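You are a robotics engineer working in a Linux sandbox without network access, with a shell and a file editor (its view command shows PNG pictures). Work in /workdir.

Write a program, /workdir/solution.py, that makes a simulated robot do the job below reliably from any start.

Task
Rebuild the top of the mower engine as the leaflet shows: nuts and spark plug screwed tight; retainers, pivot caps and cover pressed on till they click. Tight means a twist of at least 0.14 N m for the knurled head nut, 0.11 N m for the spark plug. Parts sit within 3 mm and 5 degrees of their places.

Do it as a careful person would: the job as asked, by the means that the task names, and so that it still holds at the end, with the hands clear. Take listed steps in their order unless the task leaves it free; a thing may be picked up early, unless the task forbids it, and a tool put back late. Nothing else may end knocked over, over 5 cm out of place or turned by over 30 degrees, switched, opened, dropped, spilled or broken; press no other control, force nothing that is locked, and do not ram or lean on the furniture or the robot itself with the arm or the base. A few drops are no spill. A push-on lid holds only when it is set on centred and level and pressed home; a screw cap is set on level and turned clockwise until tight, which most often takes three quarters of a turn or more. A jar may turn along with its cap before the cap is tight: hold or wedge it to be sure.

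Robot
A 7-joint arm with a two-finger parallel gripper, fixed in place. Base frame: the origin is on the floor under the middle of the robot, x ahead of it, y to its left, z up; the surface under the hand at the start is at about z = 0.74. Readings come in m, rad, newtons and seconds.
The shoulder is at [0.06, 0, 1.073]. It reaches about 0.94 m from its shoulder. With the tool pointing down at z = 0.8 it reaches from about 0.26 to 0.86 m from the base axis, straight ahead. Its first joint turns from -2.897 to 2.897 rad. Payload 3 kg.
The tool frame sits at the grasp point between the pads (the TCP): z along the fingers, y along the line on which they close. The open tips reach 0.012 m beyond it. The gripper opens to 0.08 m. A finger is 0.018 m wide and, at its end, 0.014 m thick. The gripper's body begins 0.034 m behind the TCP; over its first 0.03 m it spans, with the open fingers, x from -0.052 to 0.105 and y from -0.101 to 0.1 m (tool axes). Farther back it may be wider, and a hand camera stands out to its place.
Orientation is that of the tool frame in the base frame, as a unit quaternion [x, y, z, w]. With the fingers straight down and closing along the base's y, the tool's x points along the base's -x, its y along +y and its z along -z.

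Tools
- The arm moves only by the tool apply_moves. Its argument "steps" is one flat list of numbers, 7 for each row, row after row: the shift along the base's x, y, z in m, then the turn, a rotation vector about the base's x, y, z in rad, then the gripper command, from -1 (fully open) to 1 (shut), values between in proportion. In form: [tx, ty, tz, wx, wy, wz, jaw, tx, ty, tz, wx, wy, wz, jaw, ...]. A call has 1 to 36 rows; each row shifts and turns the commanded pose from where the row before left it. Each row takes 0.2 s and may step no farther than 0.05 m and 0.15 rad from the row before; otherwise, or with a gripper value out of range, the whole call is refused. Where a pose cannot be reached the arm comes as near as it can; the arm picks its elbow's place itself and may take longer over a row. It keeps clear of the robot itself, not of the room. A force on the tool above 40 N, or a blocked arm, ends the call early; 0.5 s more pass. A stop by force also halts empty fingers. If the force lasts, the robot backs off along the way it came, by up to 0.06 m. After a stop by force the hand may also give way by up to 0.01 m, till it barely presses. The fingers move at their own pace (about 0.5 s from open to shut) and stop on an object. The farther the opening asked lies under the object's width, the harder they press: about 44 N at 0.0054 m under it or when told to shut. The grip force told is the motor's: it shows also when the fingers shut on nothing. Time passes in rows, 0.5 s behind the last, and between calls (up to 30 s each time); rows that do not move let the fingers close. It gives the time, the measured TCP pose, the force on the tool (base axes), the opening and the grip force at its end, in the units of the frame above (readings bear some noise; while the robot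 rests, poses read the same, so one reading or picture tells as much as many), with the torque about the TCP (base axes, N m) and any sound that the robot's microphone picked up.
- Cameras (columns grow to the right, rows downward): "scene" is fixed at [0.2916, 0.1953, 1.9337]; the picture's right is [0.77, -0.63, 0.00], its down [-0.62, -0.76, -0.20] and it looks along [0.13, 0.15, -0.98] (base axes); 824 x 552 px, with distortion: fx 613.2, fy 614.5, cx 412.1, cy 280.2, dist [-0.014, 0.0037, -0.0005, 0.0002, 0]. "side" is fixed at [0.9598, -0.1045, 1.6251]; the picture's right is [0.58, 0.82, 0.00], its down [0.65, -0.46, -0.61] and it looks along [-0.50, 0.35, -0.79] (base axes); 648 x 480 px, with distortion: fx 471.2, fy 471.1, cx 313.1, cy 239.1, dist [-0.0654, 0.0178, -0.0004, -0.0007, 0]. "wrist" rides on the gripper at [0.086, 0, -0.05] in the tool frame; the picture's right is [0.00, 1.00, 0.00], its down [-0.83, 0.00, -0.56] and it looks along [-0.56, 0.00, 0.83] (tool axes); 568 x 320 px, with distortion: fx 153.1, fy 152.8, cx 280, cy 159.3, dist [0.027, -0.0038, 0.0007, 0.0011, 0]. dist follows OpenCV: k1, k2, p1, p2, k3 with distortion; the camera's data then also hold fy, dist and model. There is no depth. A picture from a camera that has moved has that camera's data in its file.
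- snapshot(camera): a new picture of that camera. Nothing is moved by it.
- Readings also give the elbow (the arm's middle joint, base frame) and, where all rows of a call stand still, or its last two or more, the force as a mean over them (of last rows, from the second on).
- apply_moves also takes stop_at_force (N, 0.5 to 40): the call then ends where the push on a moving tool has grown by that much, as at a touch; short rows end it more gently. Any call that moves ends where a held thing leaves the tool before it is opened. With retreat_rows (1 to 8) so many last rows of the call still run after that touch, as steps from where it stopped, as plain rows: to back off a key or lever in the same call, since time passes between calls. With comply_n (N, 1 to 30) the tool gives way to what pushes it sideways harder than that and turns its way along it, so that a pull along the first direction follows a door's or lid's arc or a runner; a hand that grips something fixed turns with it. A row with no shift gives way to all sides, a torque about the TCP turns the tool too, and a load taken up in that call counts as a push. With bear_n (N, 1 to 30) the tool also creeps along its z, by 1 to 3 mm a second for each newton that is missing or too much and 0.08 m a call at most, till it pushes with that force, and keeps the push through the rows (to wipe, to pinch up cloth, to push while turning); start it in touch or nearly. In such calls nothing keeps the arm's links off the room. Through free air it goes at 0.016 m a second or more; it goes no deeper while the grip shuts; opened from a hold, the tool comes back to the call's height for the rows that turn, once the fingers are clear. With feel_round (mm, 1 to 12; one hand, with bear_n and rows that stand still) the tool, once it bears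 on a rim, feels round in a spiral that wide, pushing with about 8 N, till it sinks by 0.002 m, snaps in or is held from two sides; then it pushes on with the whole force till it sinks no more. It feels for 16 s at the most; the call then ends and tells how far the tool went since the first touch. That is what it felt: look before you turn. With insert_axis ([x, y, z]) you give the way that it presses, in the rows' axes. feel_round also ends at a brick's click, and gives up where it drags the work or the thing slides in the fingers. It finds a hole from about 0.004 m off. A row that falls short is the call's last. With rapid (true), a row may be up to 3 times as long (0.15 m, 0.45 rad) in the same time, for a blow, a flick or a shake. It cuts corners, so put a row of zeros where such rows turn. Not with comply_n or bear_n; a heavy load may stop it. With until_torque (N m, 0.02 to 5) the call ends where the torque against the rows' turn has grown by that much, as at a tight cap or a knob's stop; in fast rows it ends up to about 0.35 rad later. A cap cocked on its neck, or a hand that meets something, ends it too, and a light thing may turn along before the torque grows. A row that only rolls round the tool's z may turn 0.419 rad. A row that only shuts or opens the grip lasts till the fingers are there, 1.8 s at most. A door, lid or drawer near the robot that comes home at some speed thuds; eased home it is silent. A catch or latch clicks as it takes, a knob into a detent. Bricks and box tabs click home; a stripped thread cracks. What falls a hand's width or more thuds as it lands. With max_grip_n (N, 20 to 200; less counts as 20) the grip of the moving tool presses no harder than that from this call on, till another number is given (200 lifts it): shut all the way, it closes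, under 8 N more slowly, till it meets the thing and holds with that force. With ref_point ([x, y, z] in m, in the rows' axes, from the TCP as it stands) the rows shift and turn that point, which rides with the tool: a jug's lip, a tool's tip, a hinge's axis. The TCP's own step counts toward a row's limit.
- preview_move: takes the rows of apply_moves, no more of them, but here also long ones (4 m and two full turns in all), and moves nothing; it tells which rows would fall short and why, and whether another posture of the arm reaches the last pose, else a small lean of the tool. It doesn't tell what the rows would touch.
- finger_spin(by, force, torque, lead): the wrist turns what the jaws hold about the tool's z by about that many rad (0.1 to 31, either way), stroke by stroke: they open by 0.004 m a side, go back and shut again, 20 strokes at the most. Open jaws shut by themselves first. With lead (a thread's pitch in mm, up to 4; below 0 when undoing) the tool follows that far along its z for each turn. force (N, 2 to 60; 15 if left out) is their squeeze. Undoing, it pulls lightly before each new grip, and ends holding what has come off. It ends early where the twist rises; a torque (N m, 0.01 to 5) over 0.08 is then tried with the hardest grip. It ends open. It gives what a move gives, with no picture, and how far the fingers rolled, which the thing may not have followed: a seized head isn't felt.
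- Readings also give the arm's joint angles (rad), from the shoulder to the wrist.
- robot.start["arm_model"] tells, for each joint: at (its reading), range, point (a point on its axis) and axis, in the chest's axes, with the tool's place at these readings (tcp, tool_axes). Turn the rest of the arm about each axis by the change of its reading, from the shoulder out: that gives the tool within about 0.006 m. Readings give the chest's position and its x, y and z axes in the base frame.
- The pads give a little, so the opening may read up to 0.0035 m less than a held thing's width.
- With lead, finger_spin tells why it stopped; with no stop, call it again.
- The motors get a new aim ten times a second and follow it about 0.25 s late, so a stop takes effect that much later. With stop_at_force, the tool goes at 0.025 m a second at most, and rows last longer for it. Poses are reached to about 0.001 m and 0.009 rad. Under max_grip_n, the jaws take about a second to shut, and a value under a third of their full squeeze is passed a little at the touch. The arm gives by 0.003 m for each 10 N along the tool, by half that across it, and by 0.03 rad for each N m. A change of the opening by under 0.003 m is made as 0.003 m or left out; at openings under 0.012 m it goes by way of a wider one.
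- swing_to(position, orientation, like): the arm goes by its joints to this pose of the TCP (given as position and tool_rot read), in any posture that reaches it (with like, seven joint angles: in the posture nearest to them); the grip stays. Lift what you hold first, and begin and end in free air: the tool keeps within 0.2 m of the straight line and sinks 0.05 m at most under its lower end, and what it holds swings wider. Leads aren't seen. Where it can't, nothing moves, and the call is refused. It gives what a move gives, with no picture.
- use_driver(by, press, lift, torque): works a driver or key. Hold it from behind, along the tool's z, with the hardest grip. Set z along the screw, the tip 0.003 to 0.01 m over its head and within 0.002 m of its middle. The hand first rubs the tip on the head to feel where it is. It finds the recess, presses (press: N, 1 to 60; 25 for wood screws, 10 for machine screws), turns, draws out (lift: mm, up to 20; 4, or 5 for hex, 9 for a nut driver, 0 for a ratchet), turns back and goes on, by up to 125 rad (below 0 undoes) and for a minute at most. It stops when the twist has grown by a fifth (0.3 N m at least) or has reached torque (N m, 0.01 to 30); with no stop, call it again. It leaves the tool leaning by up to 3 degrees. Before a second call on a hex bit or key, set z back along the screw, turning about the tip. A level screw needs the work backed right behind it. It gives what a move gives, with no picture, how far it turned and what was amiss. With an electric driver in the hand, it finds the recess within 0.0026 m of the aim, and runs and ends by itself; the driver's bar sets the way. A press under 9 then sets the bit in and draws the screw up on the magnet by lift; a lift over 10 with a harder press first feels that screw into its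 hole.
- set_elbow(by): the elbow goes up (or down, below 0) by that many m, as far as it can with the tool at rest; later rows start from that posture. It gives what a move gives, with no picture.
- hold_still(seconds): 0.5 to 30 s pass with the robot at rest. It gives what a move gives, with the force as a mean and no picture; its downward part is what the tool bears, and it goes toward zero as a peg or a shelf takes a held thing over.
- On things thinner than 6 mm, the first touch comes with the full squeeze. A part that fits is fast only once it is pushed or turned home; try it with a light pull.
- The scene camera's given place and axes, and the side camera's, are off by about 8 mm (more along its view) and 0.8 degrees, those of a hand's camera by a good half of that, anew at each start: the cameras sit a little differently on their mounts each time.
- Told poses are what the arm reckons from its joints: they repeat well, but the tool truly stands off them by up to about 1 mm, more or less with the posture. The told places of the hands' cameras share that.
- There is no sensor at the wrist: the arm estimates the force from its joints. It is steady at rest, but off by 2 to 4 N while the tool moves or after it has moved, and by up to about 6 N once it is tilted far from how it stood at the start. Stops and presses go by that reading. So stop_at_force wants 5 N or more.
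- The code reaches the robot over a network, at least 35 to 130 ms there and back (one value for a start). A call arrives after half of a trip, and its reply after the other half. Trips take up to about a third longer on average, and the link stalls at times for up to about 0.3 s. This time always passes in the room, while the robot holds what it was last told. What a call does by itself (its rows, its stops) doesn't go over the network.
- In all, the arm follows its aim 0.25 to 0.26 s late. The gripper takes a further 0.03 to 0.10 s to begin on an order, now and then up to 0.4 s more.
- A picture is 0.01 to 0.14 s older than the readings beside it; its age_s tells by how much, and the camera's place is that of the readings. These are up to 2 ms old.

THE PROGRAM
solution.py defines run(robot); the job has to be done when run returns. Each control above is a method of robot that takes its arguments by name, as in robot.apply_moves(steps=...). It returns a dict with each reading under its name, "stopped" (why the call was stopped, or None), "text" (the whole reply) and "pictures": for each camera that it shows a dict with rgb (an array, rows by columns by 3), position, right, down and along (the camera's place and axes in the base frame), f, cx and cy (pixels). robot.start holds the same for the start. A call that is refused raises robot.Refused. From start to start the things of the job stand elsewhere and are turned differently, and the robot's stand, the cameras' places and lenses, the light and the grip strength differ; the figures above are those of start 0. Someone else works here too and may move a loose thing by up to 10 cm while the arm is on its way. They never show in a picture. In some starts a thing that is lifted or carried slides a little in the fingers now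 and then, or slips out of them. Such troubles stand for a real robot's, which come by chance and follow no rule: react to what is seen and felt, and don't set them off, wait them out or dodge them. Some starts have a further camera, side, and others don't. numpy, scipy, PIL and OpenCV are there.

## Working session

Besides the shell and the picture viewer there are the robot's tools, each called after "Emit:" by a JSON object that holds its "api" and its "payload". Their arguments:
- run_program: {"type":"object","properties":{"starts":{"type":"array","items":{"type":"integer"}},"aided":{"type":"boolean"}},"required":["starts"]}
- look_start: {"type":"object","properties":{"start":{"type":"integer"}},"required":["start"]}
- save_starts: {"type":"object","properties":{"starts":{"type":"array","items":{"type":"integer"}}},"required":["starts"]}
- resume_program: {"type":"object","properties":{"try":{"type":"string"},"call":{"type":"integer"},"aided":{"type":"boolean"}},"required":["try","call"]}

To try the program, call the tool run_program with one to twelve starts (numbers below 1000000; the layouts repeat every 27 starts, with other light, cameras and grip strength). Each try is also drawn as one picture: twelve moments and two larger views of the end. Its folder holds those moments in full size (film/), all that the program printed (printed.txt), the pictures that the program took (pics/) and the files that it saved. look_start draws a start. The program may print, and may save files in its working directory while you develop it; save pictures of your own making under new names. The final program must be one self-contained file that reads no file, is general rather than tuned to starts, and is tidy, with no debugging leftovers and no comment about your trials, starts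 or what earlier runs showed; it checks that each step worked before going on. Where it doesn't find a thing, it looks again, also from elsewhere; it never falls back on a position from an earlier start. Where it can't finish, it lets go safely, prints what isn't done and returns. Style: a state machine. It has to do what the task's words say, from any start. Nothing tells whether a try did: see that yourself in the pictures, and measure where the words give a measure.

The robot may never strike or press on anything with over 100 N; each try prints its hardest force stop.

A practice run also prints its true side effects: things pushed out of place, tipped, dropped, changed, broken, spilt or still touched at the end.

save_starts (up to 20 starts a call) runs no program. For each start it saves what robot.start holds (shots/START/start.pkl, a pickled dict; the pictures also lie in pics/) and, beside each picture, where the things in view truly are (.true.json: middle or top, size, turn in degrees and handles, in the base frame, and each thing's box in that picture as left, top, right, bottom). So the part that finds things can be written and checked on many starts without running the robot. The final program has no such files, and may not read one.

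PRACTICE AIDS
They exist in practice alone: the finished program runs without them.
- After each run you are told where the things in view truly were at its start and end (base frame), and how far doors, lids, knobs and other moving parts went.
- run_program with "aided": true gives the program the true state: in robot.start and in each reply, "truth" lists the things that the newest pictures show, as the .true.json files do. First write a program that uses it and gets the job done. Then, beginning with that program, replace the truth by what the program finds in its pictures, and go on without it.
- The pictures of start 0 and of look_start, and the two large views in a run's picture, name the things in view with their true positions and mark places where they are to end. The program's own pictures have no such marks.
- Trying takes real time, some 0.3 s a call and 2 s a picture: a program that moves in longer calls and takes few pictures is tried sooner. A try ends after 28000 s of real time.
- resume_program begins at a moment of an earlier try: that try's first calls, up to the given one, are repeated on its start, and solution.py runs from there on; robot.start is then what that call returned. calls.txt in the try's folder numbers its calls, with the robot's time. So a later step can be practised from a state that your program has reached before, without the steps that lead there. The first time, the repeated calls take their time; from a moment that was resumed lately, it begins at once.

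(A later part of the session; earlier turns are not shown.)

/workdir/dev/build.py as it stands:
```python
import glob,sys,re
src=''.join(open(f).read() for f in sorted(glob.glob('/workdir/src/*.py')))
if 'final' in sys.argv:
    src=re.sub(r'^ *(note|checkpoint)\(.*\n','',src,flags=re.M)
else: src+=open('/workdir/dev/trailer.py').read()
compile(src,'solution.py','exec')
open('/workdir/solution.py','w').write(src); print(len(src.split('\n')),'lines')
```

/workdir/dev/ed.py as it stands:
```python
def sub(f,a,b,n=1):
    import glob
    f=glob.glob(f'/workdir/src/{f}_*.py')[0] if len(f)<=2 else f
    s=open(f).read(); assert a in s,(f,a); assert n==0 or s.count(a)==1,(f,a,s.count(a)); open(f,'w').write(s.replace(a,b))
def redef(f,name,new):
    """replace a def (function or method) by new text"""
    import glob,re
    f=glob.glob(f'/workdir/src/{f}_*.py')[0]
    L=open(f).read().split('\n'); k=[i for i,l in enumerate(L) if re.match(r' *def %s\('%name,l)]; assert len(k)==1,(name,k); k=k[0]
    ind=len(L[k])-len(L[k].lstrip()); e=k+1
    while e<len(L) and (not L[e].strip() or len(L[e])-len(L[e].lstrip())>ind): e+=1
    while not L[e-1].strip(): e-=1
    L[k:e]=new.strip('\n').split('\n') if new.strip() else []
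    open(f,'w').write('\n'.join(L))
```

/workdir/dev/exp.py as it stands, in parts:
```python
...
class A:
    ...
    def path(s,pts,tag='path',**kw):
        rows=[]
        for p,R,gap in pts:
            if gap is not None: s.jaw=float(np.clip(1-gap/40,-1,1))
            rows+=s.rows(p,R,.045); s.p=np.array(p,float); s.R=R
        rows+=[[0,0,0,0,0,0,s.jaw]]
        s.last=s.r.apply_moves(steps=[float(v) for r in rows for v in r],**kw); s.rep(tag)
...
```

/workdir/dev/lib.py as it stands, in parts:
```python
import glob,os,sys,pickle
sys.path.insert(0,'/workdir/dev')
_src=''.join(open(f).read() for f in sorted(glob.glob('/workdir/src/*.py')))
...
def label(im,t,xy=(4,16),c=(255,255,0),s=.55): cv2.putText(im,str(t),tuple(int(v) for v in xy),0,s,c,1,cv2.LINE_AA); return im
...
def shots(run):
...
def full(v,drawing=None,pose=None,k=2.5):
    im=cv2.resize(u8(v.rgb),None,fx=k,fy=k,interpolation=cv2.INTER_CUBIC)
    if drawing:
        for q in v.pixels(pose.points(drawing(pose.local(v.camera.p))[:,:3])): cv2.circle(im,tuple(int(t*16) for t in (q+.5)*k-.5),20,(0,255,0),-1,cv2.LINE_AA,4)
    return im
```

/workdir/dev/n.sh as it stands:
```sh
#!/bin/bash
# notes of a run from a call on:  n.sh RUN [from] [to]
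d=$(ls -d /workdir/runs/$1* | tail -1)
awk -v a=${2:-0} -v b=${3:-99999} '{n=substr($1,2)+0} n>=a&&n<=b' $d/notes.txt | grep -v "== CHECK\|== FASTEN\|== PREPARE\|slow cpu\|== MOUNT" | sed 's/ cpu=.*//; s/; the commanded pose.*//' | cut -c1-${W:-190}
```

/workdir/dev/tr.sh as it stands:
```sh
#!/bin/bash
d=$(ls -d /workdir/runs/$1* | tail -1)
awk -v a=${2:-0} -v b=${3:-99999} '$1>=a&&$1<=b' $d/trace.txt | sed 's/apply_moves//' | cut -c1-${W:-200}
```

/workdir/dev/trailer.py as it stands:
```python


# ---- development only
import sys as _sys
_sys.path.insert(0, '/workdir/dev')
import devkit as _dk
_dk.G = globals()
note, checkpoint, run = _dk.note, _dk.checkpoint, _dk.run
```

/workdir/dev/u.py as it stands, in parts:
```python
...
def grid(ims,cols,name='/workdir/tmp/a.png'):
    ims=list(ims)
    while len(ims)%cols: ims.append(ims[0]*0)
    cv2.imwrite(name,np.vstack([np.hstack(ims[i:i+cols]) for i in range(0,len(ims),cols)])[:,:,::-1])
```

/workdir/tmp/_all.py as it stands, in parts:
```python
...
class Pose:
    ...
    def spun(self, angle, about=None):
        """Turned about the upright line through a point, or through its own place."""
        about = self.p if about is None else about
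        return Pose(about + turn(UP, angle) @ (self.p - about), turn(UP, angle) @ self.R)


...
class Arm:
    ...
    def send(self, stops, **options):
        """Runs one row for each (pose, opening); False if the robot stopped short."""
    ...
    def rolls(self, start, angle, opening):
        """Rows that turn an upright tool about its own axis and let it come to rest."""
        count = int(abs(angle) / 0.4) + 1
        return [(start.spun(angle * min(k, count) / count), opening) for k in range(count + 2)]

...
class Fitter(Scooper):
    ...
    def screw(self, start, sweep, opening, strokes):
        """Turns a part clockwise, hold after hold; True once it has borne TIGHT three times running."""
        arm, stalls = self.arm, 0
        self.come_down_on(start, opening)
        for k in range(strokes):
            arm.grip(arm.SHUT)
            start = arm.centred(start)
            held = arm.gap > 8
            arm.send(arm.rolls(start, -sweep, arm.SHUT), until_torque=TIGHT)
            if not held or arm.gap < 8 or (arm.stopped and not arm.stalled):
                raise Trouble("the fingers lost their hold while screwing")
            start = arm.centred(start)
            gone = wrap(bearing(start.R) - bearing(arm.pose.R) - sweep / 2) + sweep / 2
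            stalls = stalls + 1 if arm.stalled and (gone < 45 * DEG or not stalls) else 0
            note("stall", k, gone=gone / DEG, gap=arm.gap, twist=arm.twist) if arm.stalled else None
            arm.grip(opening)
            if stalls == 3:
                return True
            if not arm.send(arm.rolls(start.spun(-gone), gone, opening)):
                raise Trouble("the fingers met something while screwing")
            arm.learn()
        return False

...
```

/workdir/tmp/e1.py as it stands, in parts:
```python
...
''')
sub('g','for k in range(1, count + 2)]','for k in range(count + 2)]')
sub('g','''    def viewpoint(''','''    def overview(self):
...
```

```bash
cd /workdir; cat > tmp/e6.py <<'E'
import sys; sys.path.insert(0,'/workdir/dev')
from ed import *
sub('g','for k in range(count + 2)]','for k in range(1, count + 2)]')
sub('j','''            if not arm.send(arm.rolls(start.spun(-gone), gone, opening)):''','''            if not arm.send([(start.spun(-gone), opening)] + arm.rolls(start.spun(-gone), gone, opening)):''')
E
python tmp/e6.py; dev/n.sh 052_start10 108 175 | cut -c1-150; W=170 dev/tr.sh 052_start10 114 150 | sed 's/q\[.*\]//'; cat > tmp/v1.py <<'E'
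import sys; sys.path.insert(0,'/workdir/dev')
from lib import *
V=shots('052_start10'); ims=[]
for k in (24,26,28,30): ims.append(label(full(V[k],k=1.5),k))
V=shots('052_start18')
for k in (40,41,49,92): ims.append(label(full(V[k],k=1.5),k))
grid(ims,2)
E
python tmp/v1.py
```

```text
[111 v24 t192] sight head match=0.78 seen=0.97 share=0.89 moved=1.15
[118 v24 t202] grip head gap=59.8 force=44.1 miss=(0.62,-0.00,-2.3) cost=10.0
[119 v24 t204] !! {'stopped': 'stopped in row 5: the held thing left the tool
[119 v24 t204] TROUBLE the arm was stopped on its way 
[119 v24 t204] == RECOVER head
[120 v24 t207] == FETCH head
[120 v24 t207] relocate head at=(-230.0,-103.4,-126.0)
[124 v25 t215] sight head match=0.84 seen=1.00 share=0.90 moved=9.3
[126 v26 t217] sight head match=0.78 seen=0.97 share=0.89 moved=0.21
[132 v26 t225] !! {'stopped': 'stopped in row 1: the force on the tool passed its limit at 40 N (the readings are from after the stop)
[132 v26 t225] grip head gap=63.0 force=0.10 miss=(-0.47,-0.00,-0.90) cost=10.0
[132 v26 t225] TROUBLE the fingers did not close on the head as they should 
[132 v26 t225] == RECOVER head
[133 v26 t228] == FETCH head
[133 v26 t228] relocate head at=(-228.0,-112.4,-126.0)
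[135 v27 t231] sight head match=0.80 seen=0.91 share=0.84 moved=17.4
[137 v28 t233] sight head match=0.74 seen=0.96 share=0.88 moved=0.21
[144 v28 t242] !! {'stopped': 'stopped in row 1: the force on the tool passed its limit at 40 N (the readings are from after the stop)
[144 v28 t242] grip head gap=59.8 force=44.2 miss=(0.10,-0.00,-0.90) cost=10.0
[146 v28 t246] !! {'stopped': 'stopped in row 5: the held thing left the tool
[146 v28 t246] TROUBLE the arm was stopped on its way 
[146 v28 t246] == RECOVER head
[148 v28 t250] == SURVEY head
114  n3  t195.7 p[0.3173, -0.0742, 0.815] F[0.6, 0.0, -0.7] T[0.06, 0.15, 0.09] g0.0739 0.0  
115  n10 {'stop_at_force': 8} t198.3 p[0.307, -0.0765, 0.7883] F[-0.8, -1.9, -1.2] T[0.24, 0.2, -0.16] g0.0739 0.0  {
116  n3  t199.4 p[0.3074, -0.0761, 0.7888] F[-0.8, -2.1, -3.0] T[0.36, 0.16, -0.06] g0.0739 0.1  
117  n3  t200.6 p[0.3073, -0.0759, 0.7896] F[-0.4, -1.7, -3.1] T[0.15, 0.17, -0.18] g0.0739 0.1  
118  n1  t202.1 p[0.307, -0.0757, 0.7895] F[-2.7, 1.7, 4.9] T[0.8, 0.27, -0.15] g0.0598 44.1  
119  n6  t203.7 p[0.3233, -0.0728, 0.8357] F[-1.9, -0.5, -2.9] T[0.11, -0.06, 0.02] g0.0096 0.1  {'stopped': 'stoppe
120  n12 {'stop_at_force': 20} t206.7 p[0.3386, -0.0698, 0.878] F[-1.3, -1.8, -1.2] T[0.22, -0.12, -0.33] g0.0 34.1 
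121  n10  t211.1 p[0.4288, -0.0926, 1.0758] F[-1.3, -0.3, 0.1] T[0.06, -0.04, -0.09] g0.0 34.1  
122 swing_to n0  t212.3 p[0.4282, -0.0929, 1.128] F[0.9, -1.1, 1.4] T[0.14, 0.18, 0.0] g0.0 33.7  
123  n12  t215.2 p[0.3403, -0.0704, 0.8354] F[-1.3, -0.4, -1.5] T[0.24, 0.01, -0.02] g0.0742 0.0  
125  n3  t216.7 p[0.3309, -0.0726, 0.8341] F[-0.5, -0.6, -1.3] T[0.17, 0.02, -0.03] g0.0742 0.2  
127  n3  t218.1 p[0.3244, -0.0733, 0.8151] F[-1.6, -1.0, -2.4] T[0.17, 0.17, 0.0] g0.0742 0.0  
128  n10 {'stop_at_force': 8} t220.6 p[0.315, -0.0748, 0.7881] F[-0.6, -0.5, 2.4] T[0.09, 0.04, 0.04] g0.0742 0.0  
129  n3  t221.8 p[0.315, -0.0748, 0.7881] F[-0.7, -0.5, 2.8] T[0.1, 0.03, 0.04] g0.0742 0.1  
130  n3  t222.9 p[0.3151, -0.0752, 0.7879] F[-0.7, 1.1, 6.6] T[0.08, -0.04, 0.0] g0.0742 0.1  
131  n3  t224.1 p[0.3151, -0.0752, 0.7879] F[-0.6, 1.2, 7.1] T[0.06, -0.04, 0.01] g0.0742 0.0  
132  n1  t224.8 p[0.3146, -0.075, 0.788] F[-0.6, -1.0, 0.6] T[0.08, -0.15, -0.08] g0.063 0.1  {'stopped': 'stopped in
133  n13 {'stop_at_force': 20} t227.9 p[0.3302, -0.0726, 0.8301] F[-0.5, -1.4, -8.9] T[0.07, 0.04, -0.24] g0.0598 44.3 q[-0.262, -0.058, 0.04, 2.882, -0.204, 0.648, -0.20
134  n3  t230.9 p[0.3316, -0.0724, 0.8339] F[0.5, -0.5, -3.0] T[-0.1, 0.18, -0.22] g0.0739 0.1  
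136  n3  t232.7 p[0.3483, -0.0708, 0.8339] F[-1.6, -1.1, 1.5] T[0.01, -0.23, -0.13] g0.0739 0.1  
138  n3  t234.0 p[0.3415, -0.0717, 0.8158] F[-0.9, -1.7, -1.1] T[0.18, -0.12, -0.04] g0.0739 0.1  
139  n3  t235.1 p[0.3416, -0.0715, 0.815] F[-1.5, 0.0, 0.7] T[0.1, -0.21, 0.09] g0.0739 0.0  
140  n10 {'stop_at_force': 8} t237.7 p[0.3321, -0.0738, 0.7881] F[-1.8, -0.2, 2.2] T[0.09, -0.1, 0.08] g0.0736 0.1  
141  n3  t238.8 p[0.3321, -0.0738, 0.7881] F[-1.4, -0.8, 2.3] T[0.29, -0.07, 0.1] g0.0736 0.1  
142  n3  t239.9 p[0.3321, -0.0738, 0.7881] F[-1.4, -0.6, 2.2] T[0.26, -0.07, 0.09] g0.0736 0.1  
143  n3  t241.1 p[0.3321, -0.0738, 0.7881] F[-2.8, -0.6, 6.2] T[0.27, -0.09, 0.1] g0.0736 0.0  
144  n1  t242.5 p[0.332, -0.0737, 0.7885] F[0.4, -1.3, -5.2] T[0.1, -0.02, 0.08] g0.0598 44.2  {'stopped': 'stopped i
145  n6  t244.2 p[0.3489, -0.0695, 0.8339] F[0.6, -1.8, -7.0] T[0.11, 0.22, -0.29] g0.0598 43.9  
146  n12  t245.8 p[0.375, -0.0764, 0.9238] F[-2.3, -0.1, -0.6] T[0.01, -0.17, -0.22] g0.0 27.0  {'stopped': 'stopped
147  n1  t246.7 p[0.3752, -0.0765, 0.9239] F[-2.4, -0.1, -0.4] T[0.01, -0.18, -0.21] g0.008 0.0  
148  n13 {'stop_at_force': 20} t249.9 p[0.3899, -0.0734, 0.9658] F[-1.5, -0.7, -1.5] T[-0.03, 0.04, -0.29] g0.008 0.0 q[-0.216, -0.288, 0.052, 2.634, -0.11, 1.129, -0.278
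149  n7  t251.9 p[0.4303, -0.0815, 1.0744] F[0.4, -1.0, -1.0] T[0.18, 0.09, -0.24] g0.008 0.0  
150 swing_to n0  t256.4 p[0.5695, -0.2806, 1.0756] F[-0.4, -0.8, -1.1] T[-0.14, 0.1, 0.03] g0.008 0.0  
```

View /workdir/tmp/a.png

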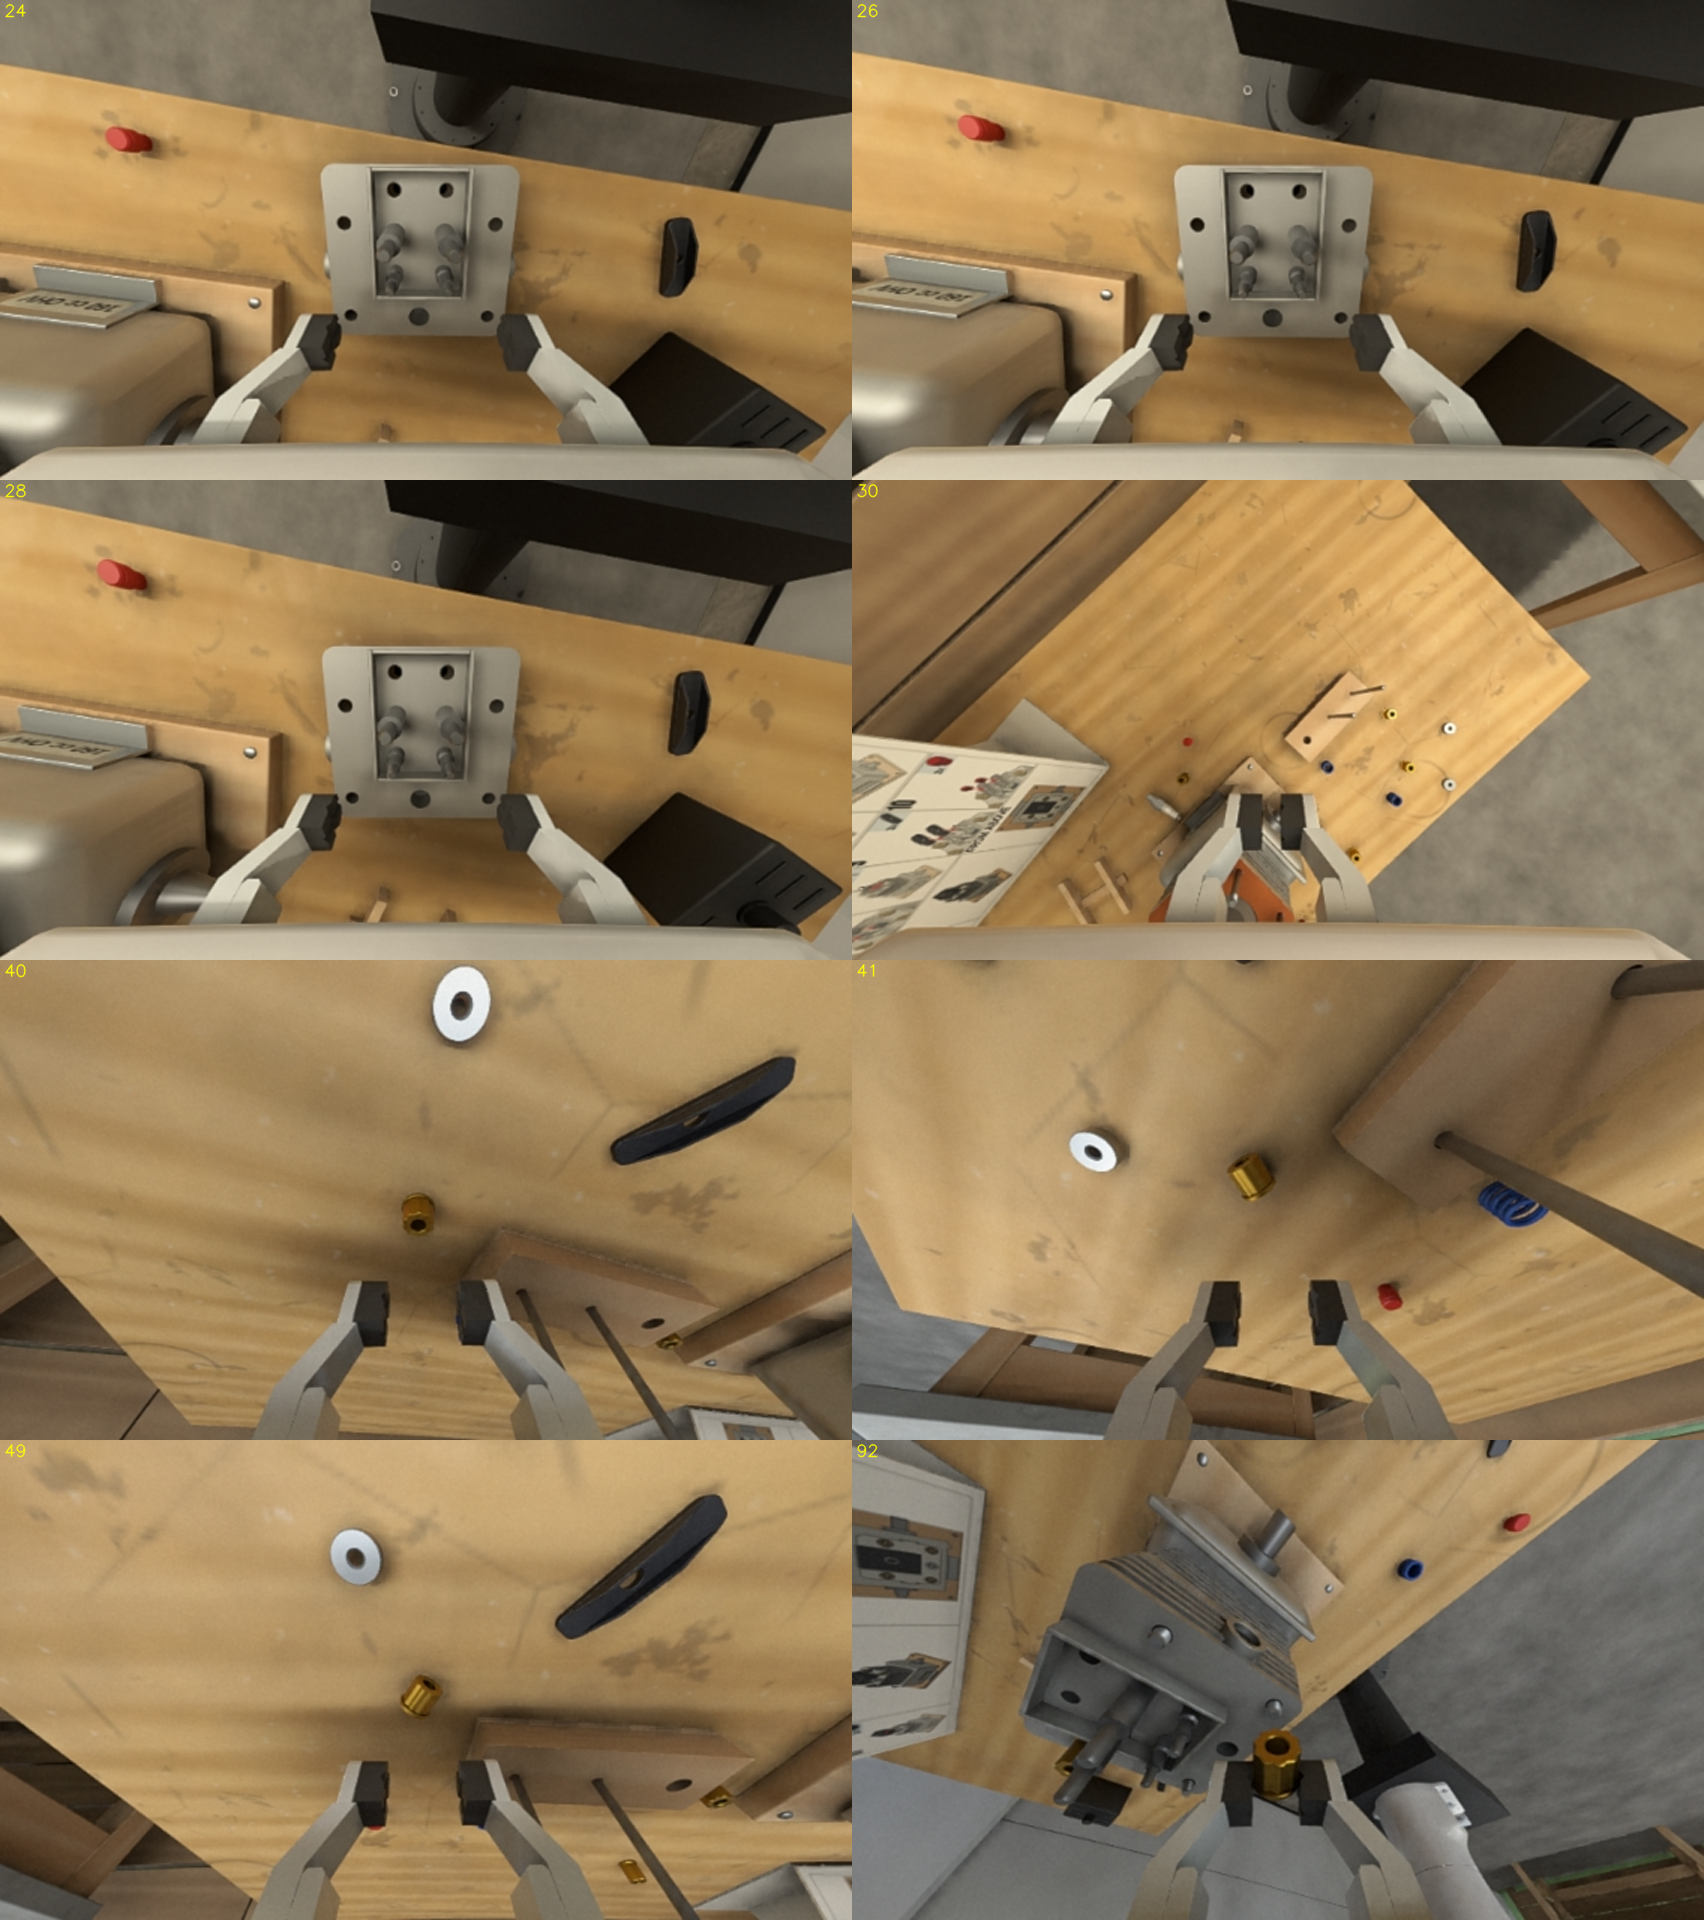

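```bash
cd /workdir && python dev/build.py && wc -l src/* solution.py && cat src/i_bench.py
```

```text
2438 lines
   116 src/a_base.py
   153 src/b_kin.py
   160 src/c_view.py
   186 src/d_fit.py
   159 src/e_parts.py
   145 src/f_find.py
   137 src/g_arm.py
   228 src/h_plan.py
   328 src/i_bench.py
   244 src/ik_gasket.py
   386 src/j_skills.py
   187 src/k_job.py
  2437 solution.py
  4866 total
# ------------------------------------------------------------------------------------------------
# The bench: what stands where, and how the arm gets about, looks, picks up and puts down
# ------------------------------------------------------------------------------------------------

# Places on the table, in the engine's frame, from above which it is looked over.
SURVEYS = ([(0, 170), (190, 130), (380, 20), (220, -100), (-150, -120), (-380, 0), (-200, 110)],
           [(-110, 180), (110, 190), (320, 170), (450, -90), (160, 0), (30, -170), (-170, -10),
            (-330, -120), (-400, 140)])
ROD_SLOTS = (0, 55)


class Bench:
    way_back = (); scenes = ()  # DEVONLY
    def __init__(self, robot):
        self.arm = Arm(robot)
        self.chain = self.arm.chain
        self.level, self.deck, self.table = TABLE_GUESS, None, None
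        self.fixed, self.loose, self.mounted = [], [], []
        self.kept_free = []             # (centres, radii) of balls within which nothing is put down
        self.load = self.grasp = None   # the thing in the hand, in the tool's frame, and its grasp
        self.care = 6.0
        self.way_back = []              # the poses through which the hand last came down

    @property
    def things(self):
        return self.fixed + self.loose + self.mounted

    @property
    def planner(self):
        return Planner(self.chain, self.level, self.things, self.care)

    @property
    def knows_all(self):
        return all(len(self.all_of(kind)) == kind.count for kind in (ROD, *LOOSE))

    def all_of(self, kind):
        return [thing for thing in self.things if thing.kind is kind]

    def above(self, goal):
        """How far (mm) the tool is above a pose."""
        return (self.arm.pose.p[2] - goal.p[2]) / MM

    def sweep(self, path, gap):
        """(centres, radii) of balls that cover the hand and the arm along a path, and some more."""
        balls = hand_balls(gap, 6)
        centres, radii = self.chain.arm_balls(self.chain.solve(path, 0.0)[0])
        return [(np.array([pose.points(balls[:, :3]) for pose in path]), balls[:, 3] + 4), (centres, radii + 14)]

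    def in_the_way(self, solids):
        return any(room(solids, centres, radii).min() < 0 for centres, radii in self.kept_free)

    # Getting about

    def rise(self):
        """Goes up to where the arm can swing freely, if need be by feeling back the way it came."""
        arm = self.arm
        for pose in [arm.aim, *self.way_back]:
            if pose is not arm.aim and arm.touch(pose, 12, 0):
                break
            spot = self.planner.way_up(arm.pose, arm.joints, arm.gap, self.load)
            if spot:
                arm.glide(*spot.way)
            if spot or pose in self.way_back[-1:]:
                self.way_back = []
                return
        raise Trouble("there is no free way up")

    def swing(self, top, joints, splits=2):
        """Swings to a pose above everything; in stages if the robot finds no way at one go."""
        arm = self.arm
        if arm.swing(top, joints):
            return
        note("swing refused", a=arm.joints, b=joints)
        if not splits:
            raise Trouble("the arm finds no way to swing")
        middle = (arm.joints + joints)[None] / 2
        p, R, _, _ = self.chain.forward(middle)
        height = max(p[0, 2], top.p[2], arm.pose.p[2]) + 40 * MM
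        stage = Pose(np.r_[self.chain.shoulder[:2], height] + 0.6 * heading(self.chain.azimuth(p[0])),
                     pointing(bearing(R[0])))
        self.swing(stage, self.chain.solve([stage], 0.0)[0][0], splits - 1)
        self.swing(top, joints, splits - 1)

    def get_clear(self):
        """Backs the hand out after a trouble; returns the load, as last held, if that is lost."""
        arm, lost = self.arm, None
        if self.load and (arm.dropped or arm.gap < self.grasp.width / 3):
            lost = Thing(self.load.kind, arm.pose @ self.load.pose)
            self.load = self.grasp = None
        if not self.load and arm.reply["grip_force"] > 3:
            arm.grip(arm.gap + 8)
        back = UP if self.load else -arm.pose.R[:, 2]
        arm.touch(arm.pose.shifted(45 * MM * back), 20, 0)
        return lost

    def travel(self, spot, opening=None):
        arm, way = self.arm, [spot.pose]
        opening = arm.opening if opening is None else opening
        end = None
        if apart(arm.pose.p, spot.pose.p) < 150:
            end = self.planner.passes(arm.pose, arm.joints, way, max(arm.gap, opening), (), self.load, 10)
        if end is None or abs(end - spot.joints).max() > 0.25:
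            self.rise()
            self.swing(spot.way[-1], spot.top_joints)
            way = spot.way[-2::-1] + way
        arm.opening, self.way_back = opening, [spot.pose, *spot.way]
        arm.glide(*way)

    def view_from(self, poses):
        """A picture from the first of the tool poses that can be reached, or None."""
        spot = self.planner.first(poses, self.arm.gap, self.load)
        if spot is None:
            return None
        self.travel(spot)
        return self.arm.look()

    def view_of(self, target, distance, pitch=-34, yaws=(0, 180)):
        """A picture of a point from above, or from nearer to the robot if that is out of reach."""
        azimuth = self.chain.azimuth(target)
        return self.view_from([self.arm.viewpoint(target - back * MM * heading(azimuth), azimuth + yaw * DEG,
                                                  pitch * DEG, distance)
                               for back in range(0, 300, 30) for yaw in yaws])

    # Looking

    def locate_block(self):
        """Finds the block, and by its known shape how the camera sits on the hand."""
        arm, deck = self.arm, None
        ahead = self.chain.azimuth(arm.pose.p)
        for aside in (0, -50, 50, -100, 100):
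            target = np.r_[self.chain.shoulder[:2], self.level] + 0.52 * heading(ahead + aside * DEG)
            view = self.view_of(target, 520, -30)
            deck = view and find_deck(view, self.level)
            if deck:
                break
        if not deck:
            raise Trouble("the engine block is not in sight")
        self.fixed = [Thing(BLOCK, deck)]
        azimuth = self.chain.azimuth(deck.p)
        views = [self.view_from([arm.viewpoint(deck(0, 10), azimuth + yaw * DEG, (pitch + more) * DEG, distance)
                                 for more in (0, 10, 20)])
                 for yaw, pitch, distance in ((0, -30, 230), (-90, 0, 190), (180, -10, 190), (90, 0, 190), (0, 0, 165))]
        views = [view for view in views if view]
        deck = self.calibrate(views, deck, FLAT_ANY_HEIGHT)
        tool = Pose(deck(0, 0, 12), pointing(deck.yaw + np.pi))
        spot = self.planner.first([tool.raised(40), tool.spun(np.pi).raised(40)], arm.SHUT)
        if spot is None:
            raise Trouble("the engine block is out of reach")
        self.travel(spot, arm.SHUT)
        arm.settle(spot.pose.raised(-33), 15)
        if not arm.touch(spot.pose.raised(-48), 5):
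            raise Trouble("the fingers did not find the engine block")
        note("deck touch", above=self.above(tool), z=arm.pose.p[2] * 1e3 - 12)
        self.deck = self.calibrate(views, deck.raised(self.above(tool)), FLAT)
        self.level = self.deck(z=-DECK)[2]
        arm.glide(spot.pose)

    def calibrate(self, views, deck, freedom):
        """Fits the deck and the camera's offset on its mount to the views; returns the deck."""
        for reaches in [(11, 8, 6, 4, 3, 2, 1.5)] * 3 + [(2, 1.5)]:
            found = fit(views, deck_drawing, deck, freedom, reaches, calibrate=True)
            deck = found.pose
            for view in views:
                view.mount = found.mount
        note("calibrate", match=found.match, mount=found.mount * 1e3, z=deck.p[2] * 1e3)
        if len(views) < 3 or found.match < 0.7:
            raise Trouble("the engine block could not be measured")
        self.arm.mount, self.fixed = found.mount, [Thing(BLOCK, deck)]
        return deck

    def survey(self):
        """Finds all that is still to be mounted; looks from other places if something is missing."""
        wanted = {kind: kind.count - sum(thing.kind is kind for thing in self.mounted) for kind in LOOSE}
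        wanted = {kind: count for kind, count in wanted.items() if count}
        views = []
        for places in SURVEYS:
            views += [self.view_of(self.deck(x, y, -DECK), 410) for x, y in places]
            views = [view for view in views if view]
            if not self.all_of(LEAFLET):
                self.table = Table(views, self.deck, self.chain.shoulder)
                self.fixed += filter(None, [find_leaflet(self.table, self.deck)])
            self.fixed = [thing for thing in self.fixed if thing.kind is not HOLDER]
            stands = self.all_of(STAND) if GASKET in wanted else []
            known = [thing for thing in self.fixed + self.mounted if thing not in stands]
            found = find_things(views, {HOLDER: 1, **wanted}, known, self.table, self.deck.p, 720)
            self.fixed += [thing for thing in found if thing.kind is HOLDER]
            self.loose = [thing for thing in found if thing.kind is not HOLDER]
            taken = sum(thing.kind is ROD for thing in self.mounted)
            for holder in self.all_of(HOLDER):
                rods = [Thing(ROD, holder.pose.moved(x, 0, 5)) for x in ROD_SLOTS]
                rods.sort(key=lambda rod: -fit(nearest_views(views, rod.pose(z=80), [], 3), ROD.drawing,
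                                               rod.pose, ROUND, (3, 2, 1.5)).match)
                self.loose += rods[:ROD.count - taken]
            if not self.all_of(STAND):
                self.fixed += [Thing(STAND, gasket.pose) for gasket in self.all_of(GASKET)]
            if self.all_of(LEAFLET) and self.knows_all:
                return

    def view_near(self, thing):
        """A picture from where the hand is, without the other things."""
        others = [other for other in self.loose if other is not thing and other.kind is not ROD]
        return self.arm.look().without(solids_of(others))

    def sight(self, thing):
        """Measures a loose thing from where the hand is; False if it is not where it was."""
        view = self.view_near(thing)
        if thing.kind is ROD:
            found = fit([view], ROD.drawing, thing.pose, (0.002, 0.002, 0, 0.04, 0.04, 0), (8, 6, 4, 3, 2, 1.5))
            found.pose = Pose(found.pose(z=ROD_LENGTH) - ROD_LENGTH * MM * UP, thing.pose.R)
            share = 1.0
        else:
            found = pinpoint([view], thing)
            share = colour_share(view, Thing(thing.kind, found.pose))
        note("sight", thing.kind.name, match=found.match, seen=found.seen, share=share, moved=apart(found.pose.p, thing.pose.p))
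        if found.match < (0.45 if share > 0.35 else 0.65):
            return False
        thing.pose = found.pose
        return True

    def search(self, thing):
        """Looks from higher up for a thing that has been moved."""
        view = self.view_of(thing.patch.p, 290)
        stands = self.all_of(STAND) if thing.kind is GASKET else []
        known = [other for other in self.things if other not in (thing, *stands)]
        found = view and find_things([view], {thing.kind: 1}, known, self.table, thing.patch.p, 220)
        if not found:
            self.loose.remove(thing)
            raise Trouble(f"the {thing.kind.name} is not where it was")
        note("search", thing.kind.name, moved=apart(found[0].pose.p, thing.pose.p))
        thing.pose = found[0].pose

    # Picking up and putting down

    def plan_pick(self, thing, choice, usable=None, planner=None):
        """(grasp, spot above it) for the best of the grasps that can be made and used, or None."""
        planner = planner or self.planner
        for grasp, joints in planner.grasps(thing, choice):
            if usable is None or usable(grasp):
                spot = planner.approach(thing, grasp, joints, Thing(thing.kind, grasp.held.inverse()))
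                if spot:
                    return grasp, spot
        return None

    def pick(self, thing, choice, usable=None):
        """Picks the thing up with one of the grasps; False if none of them can be made."""
        arm, name = self.arm, thing.kind.name
        for _ in range(5):
            plan = self.plan_pick(thing, choice, usable)
            if plan is None:
                return False
            grasp, spot = plan
            planned = thing.pose @ grasp.tool
            self.travel(spot, grasp.opening)
            if not self.sight(thing):
                self.search(thing)
                continue
            tool = thing.pose @ grasp.tool
            spare, _ = self.planner.rate([tool], grasp.opening, (thing,), seed=arm.joints)
            if apart(tool.p, planned.p) < 7 and abs(wrap(bearing(tool.R) - bearing(planned.R))) < 0.2 and spare[0] > -1:
                break
        else:
            raise Trouble(f"the {name} keeps moving")
        back = spot.pose.p - planned.p
        arm.settle(tool.shifted(0.6 * back))
        if arm.touch(tool, 8, 7):
            if self.above(tool) > 3:
                raise Trouble(f"the fingers met something on their way to the {name}")
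            tool = tool.raised(self.above(tool) + 1)
        arm.settle(tool)
        miss = (thing.pose @ grasp.tool).local(arm.pose.p) * [1, 0, 1]
        arm.grip(arm.SHUT)
        note("grip", name, gap=arm.gap, force=arm.reply["grip_force"], miss=miss, cost=grasp.cost)
        if not -3.5 < arm.gap - grasp.width < 3:
            raise Trouble(f"the fingers did not close on the {name} as they should")
        self.loose.remove(thing)
        self.hold(thing.kind, grasp, grasp.held.inverse().shifted(-miss * MM))
        arm.glide(tool.shifted(back), step=15)
        if thing.kind is ROD:
            arm.glide(arm.aim.raised(10))
        return True

    def hold(self, kind, grasp, pose):
        self.load, self.grasp = Thing(kind, pose), grasp

    def let_go(self, opening):
        """Opens the fingers; returns the thing that they held, as it now stands."""
        thing = Thing(self.load.kind, self.arm.pose @ self.load.pose)
        self.load = self.grasp = None
        self.arm.grip(opening)
        return thing

    def free_places(self, kind):
        """Poses on the table with room all round for the kind, the best first."""
        points = self.table.sheet.points[::5, ::5].reshape(-1, 3)
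        size, radius = max(kind.half), self.chain.radius(points)
        points = points[(self.table.margin(points) > 45 + size) & (radius > 0.36) & (radius < 0.76)]
        solids = solids_of(self.things)
        low, high = (room(solids, (points + height * MM * UP)[:, None], np.zeros(1), enough)
                     for height, enough in ((5, size + 55.0), (90, 130.0)))
        merit = (low + high / 2 - 200 * np.maximum(abs(self.chain.radius(points) - 0.56) - 0.1, 0)
                 - 10 * np.linalg.norm(points - self.arm.pose.p, axis=1))
        best = (points[k] for k in np.argsort(-merit) if low[k] > size + 20
                and not self.in_the_way([Solid(Pose(points[k]), *upright(1.5 * size + 10, 0, 2 * size + 15))]))
        for point in itertools.islice(best, 0, 60, 3):
            yield [Pose.flat(*point, self.chain.azimuth(point) + yaw * DEG) @ kind.rest for yaw in range(0, 360, 30)]

    def put_down(self, handy):
        """Sets the load down on the table at a place from which it is handy to take again."""
        arm, kind, held = self.arm, self.load.kind, self.load.pose.inverse()
        grasp = replace(self.grasp, tool=held, held=held)
        for poses in self.free_places(kind):
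            planner = self.planner
            spare, joints = planner.rate([pose @ held for pose in poses], grasp.opening, swivel=0.0)
            for k in np.argsort(abs(joints[:, 4:]).sum(1)):
                thing = Thing(kind, poses[k])
                spot = spare[k] >= 0 and handy(thing) and planner.approach(thing, grasp, joints[k], self.load)
                if spot:
                    self.travel(spot)
                    tool = thing.pose @ held
                    arm.settle(tool.raised(16))
                    arm.touch(tool.raised(-1), 5, 8)
                    self.let_go(grasp.opening)
                    self.loose.append(thing)
                    arm.glide(arm.aim.shifted(spot.pose.p - tool.p), step=15)
                    return thing
        raise Trouble(f"there is no room to put the {kind.name} down")
```

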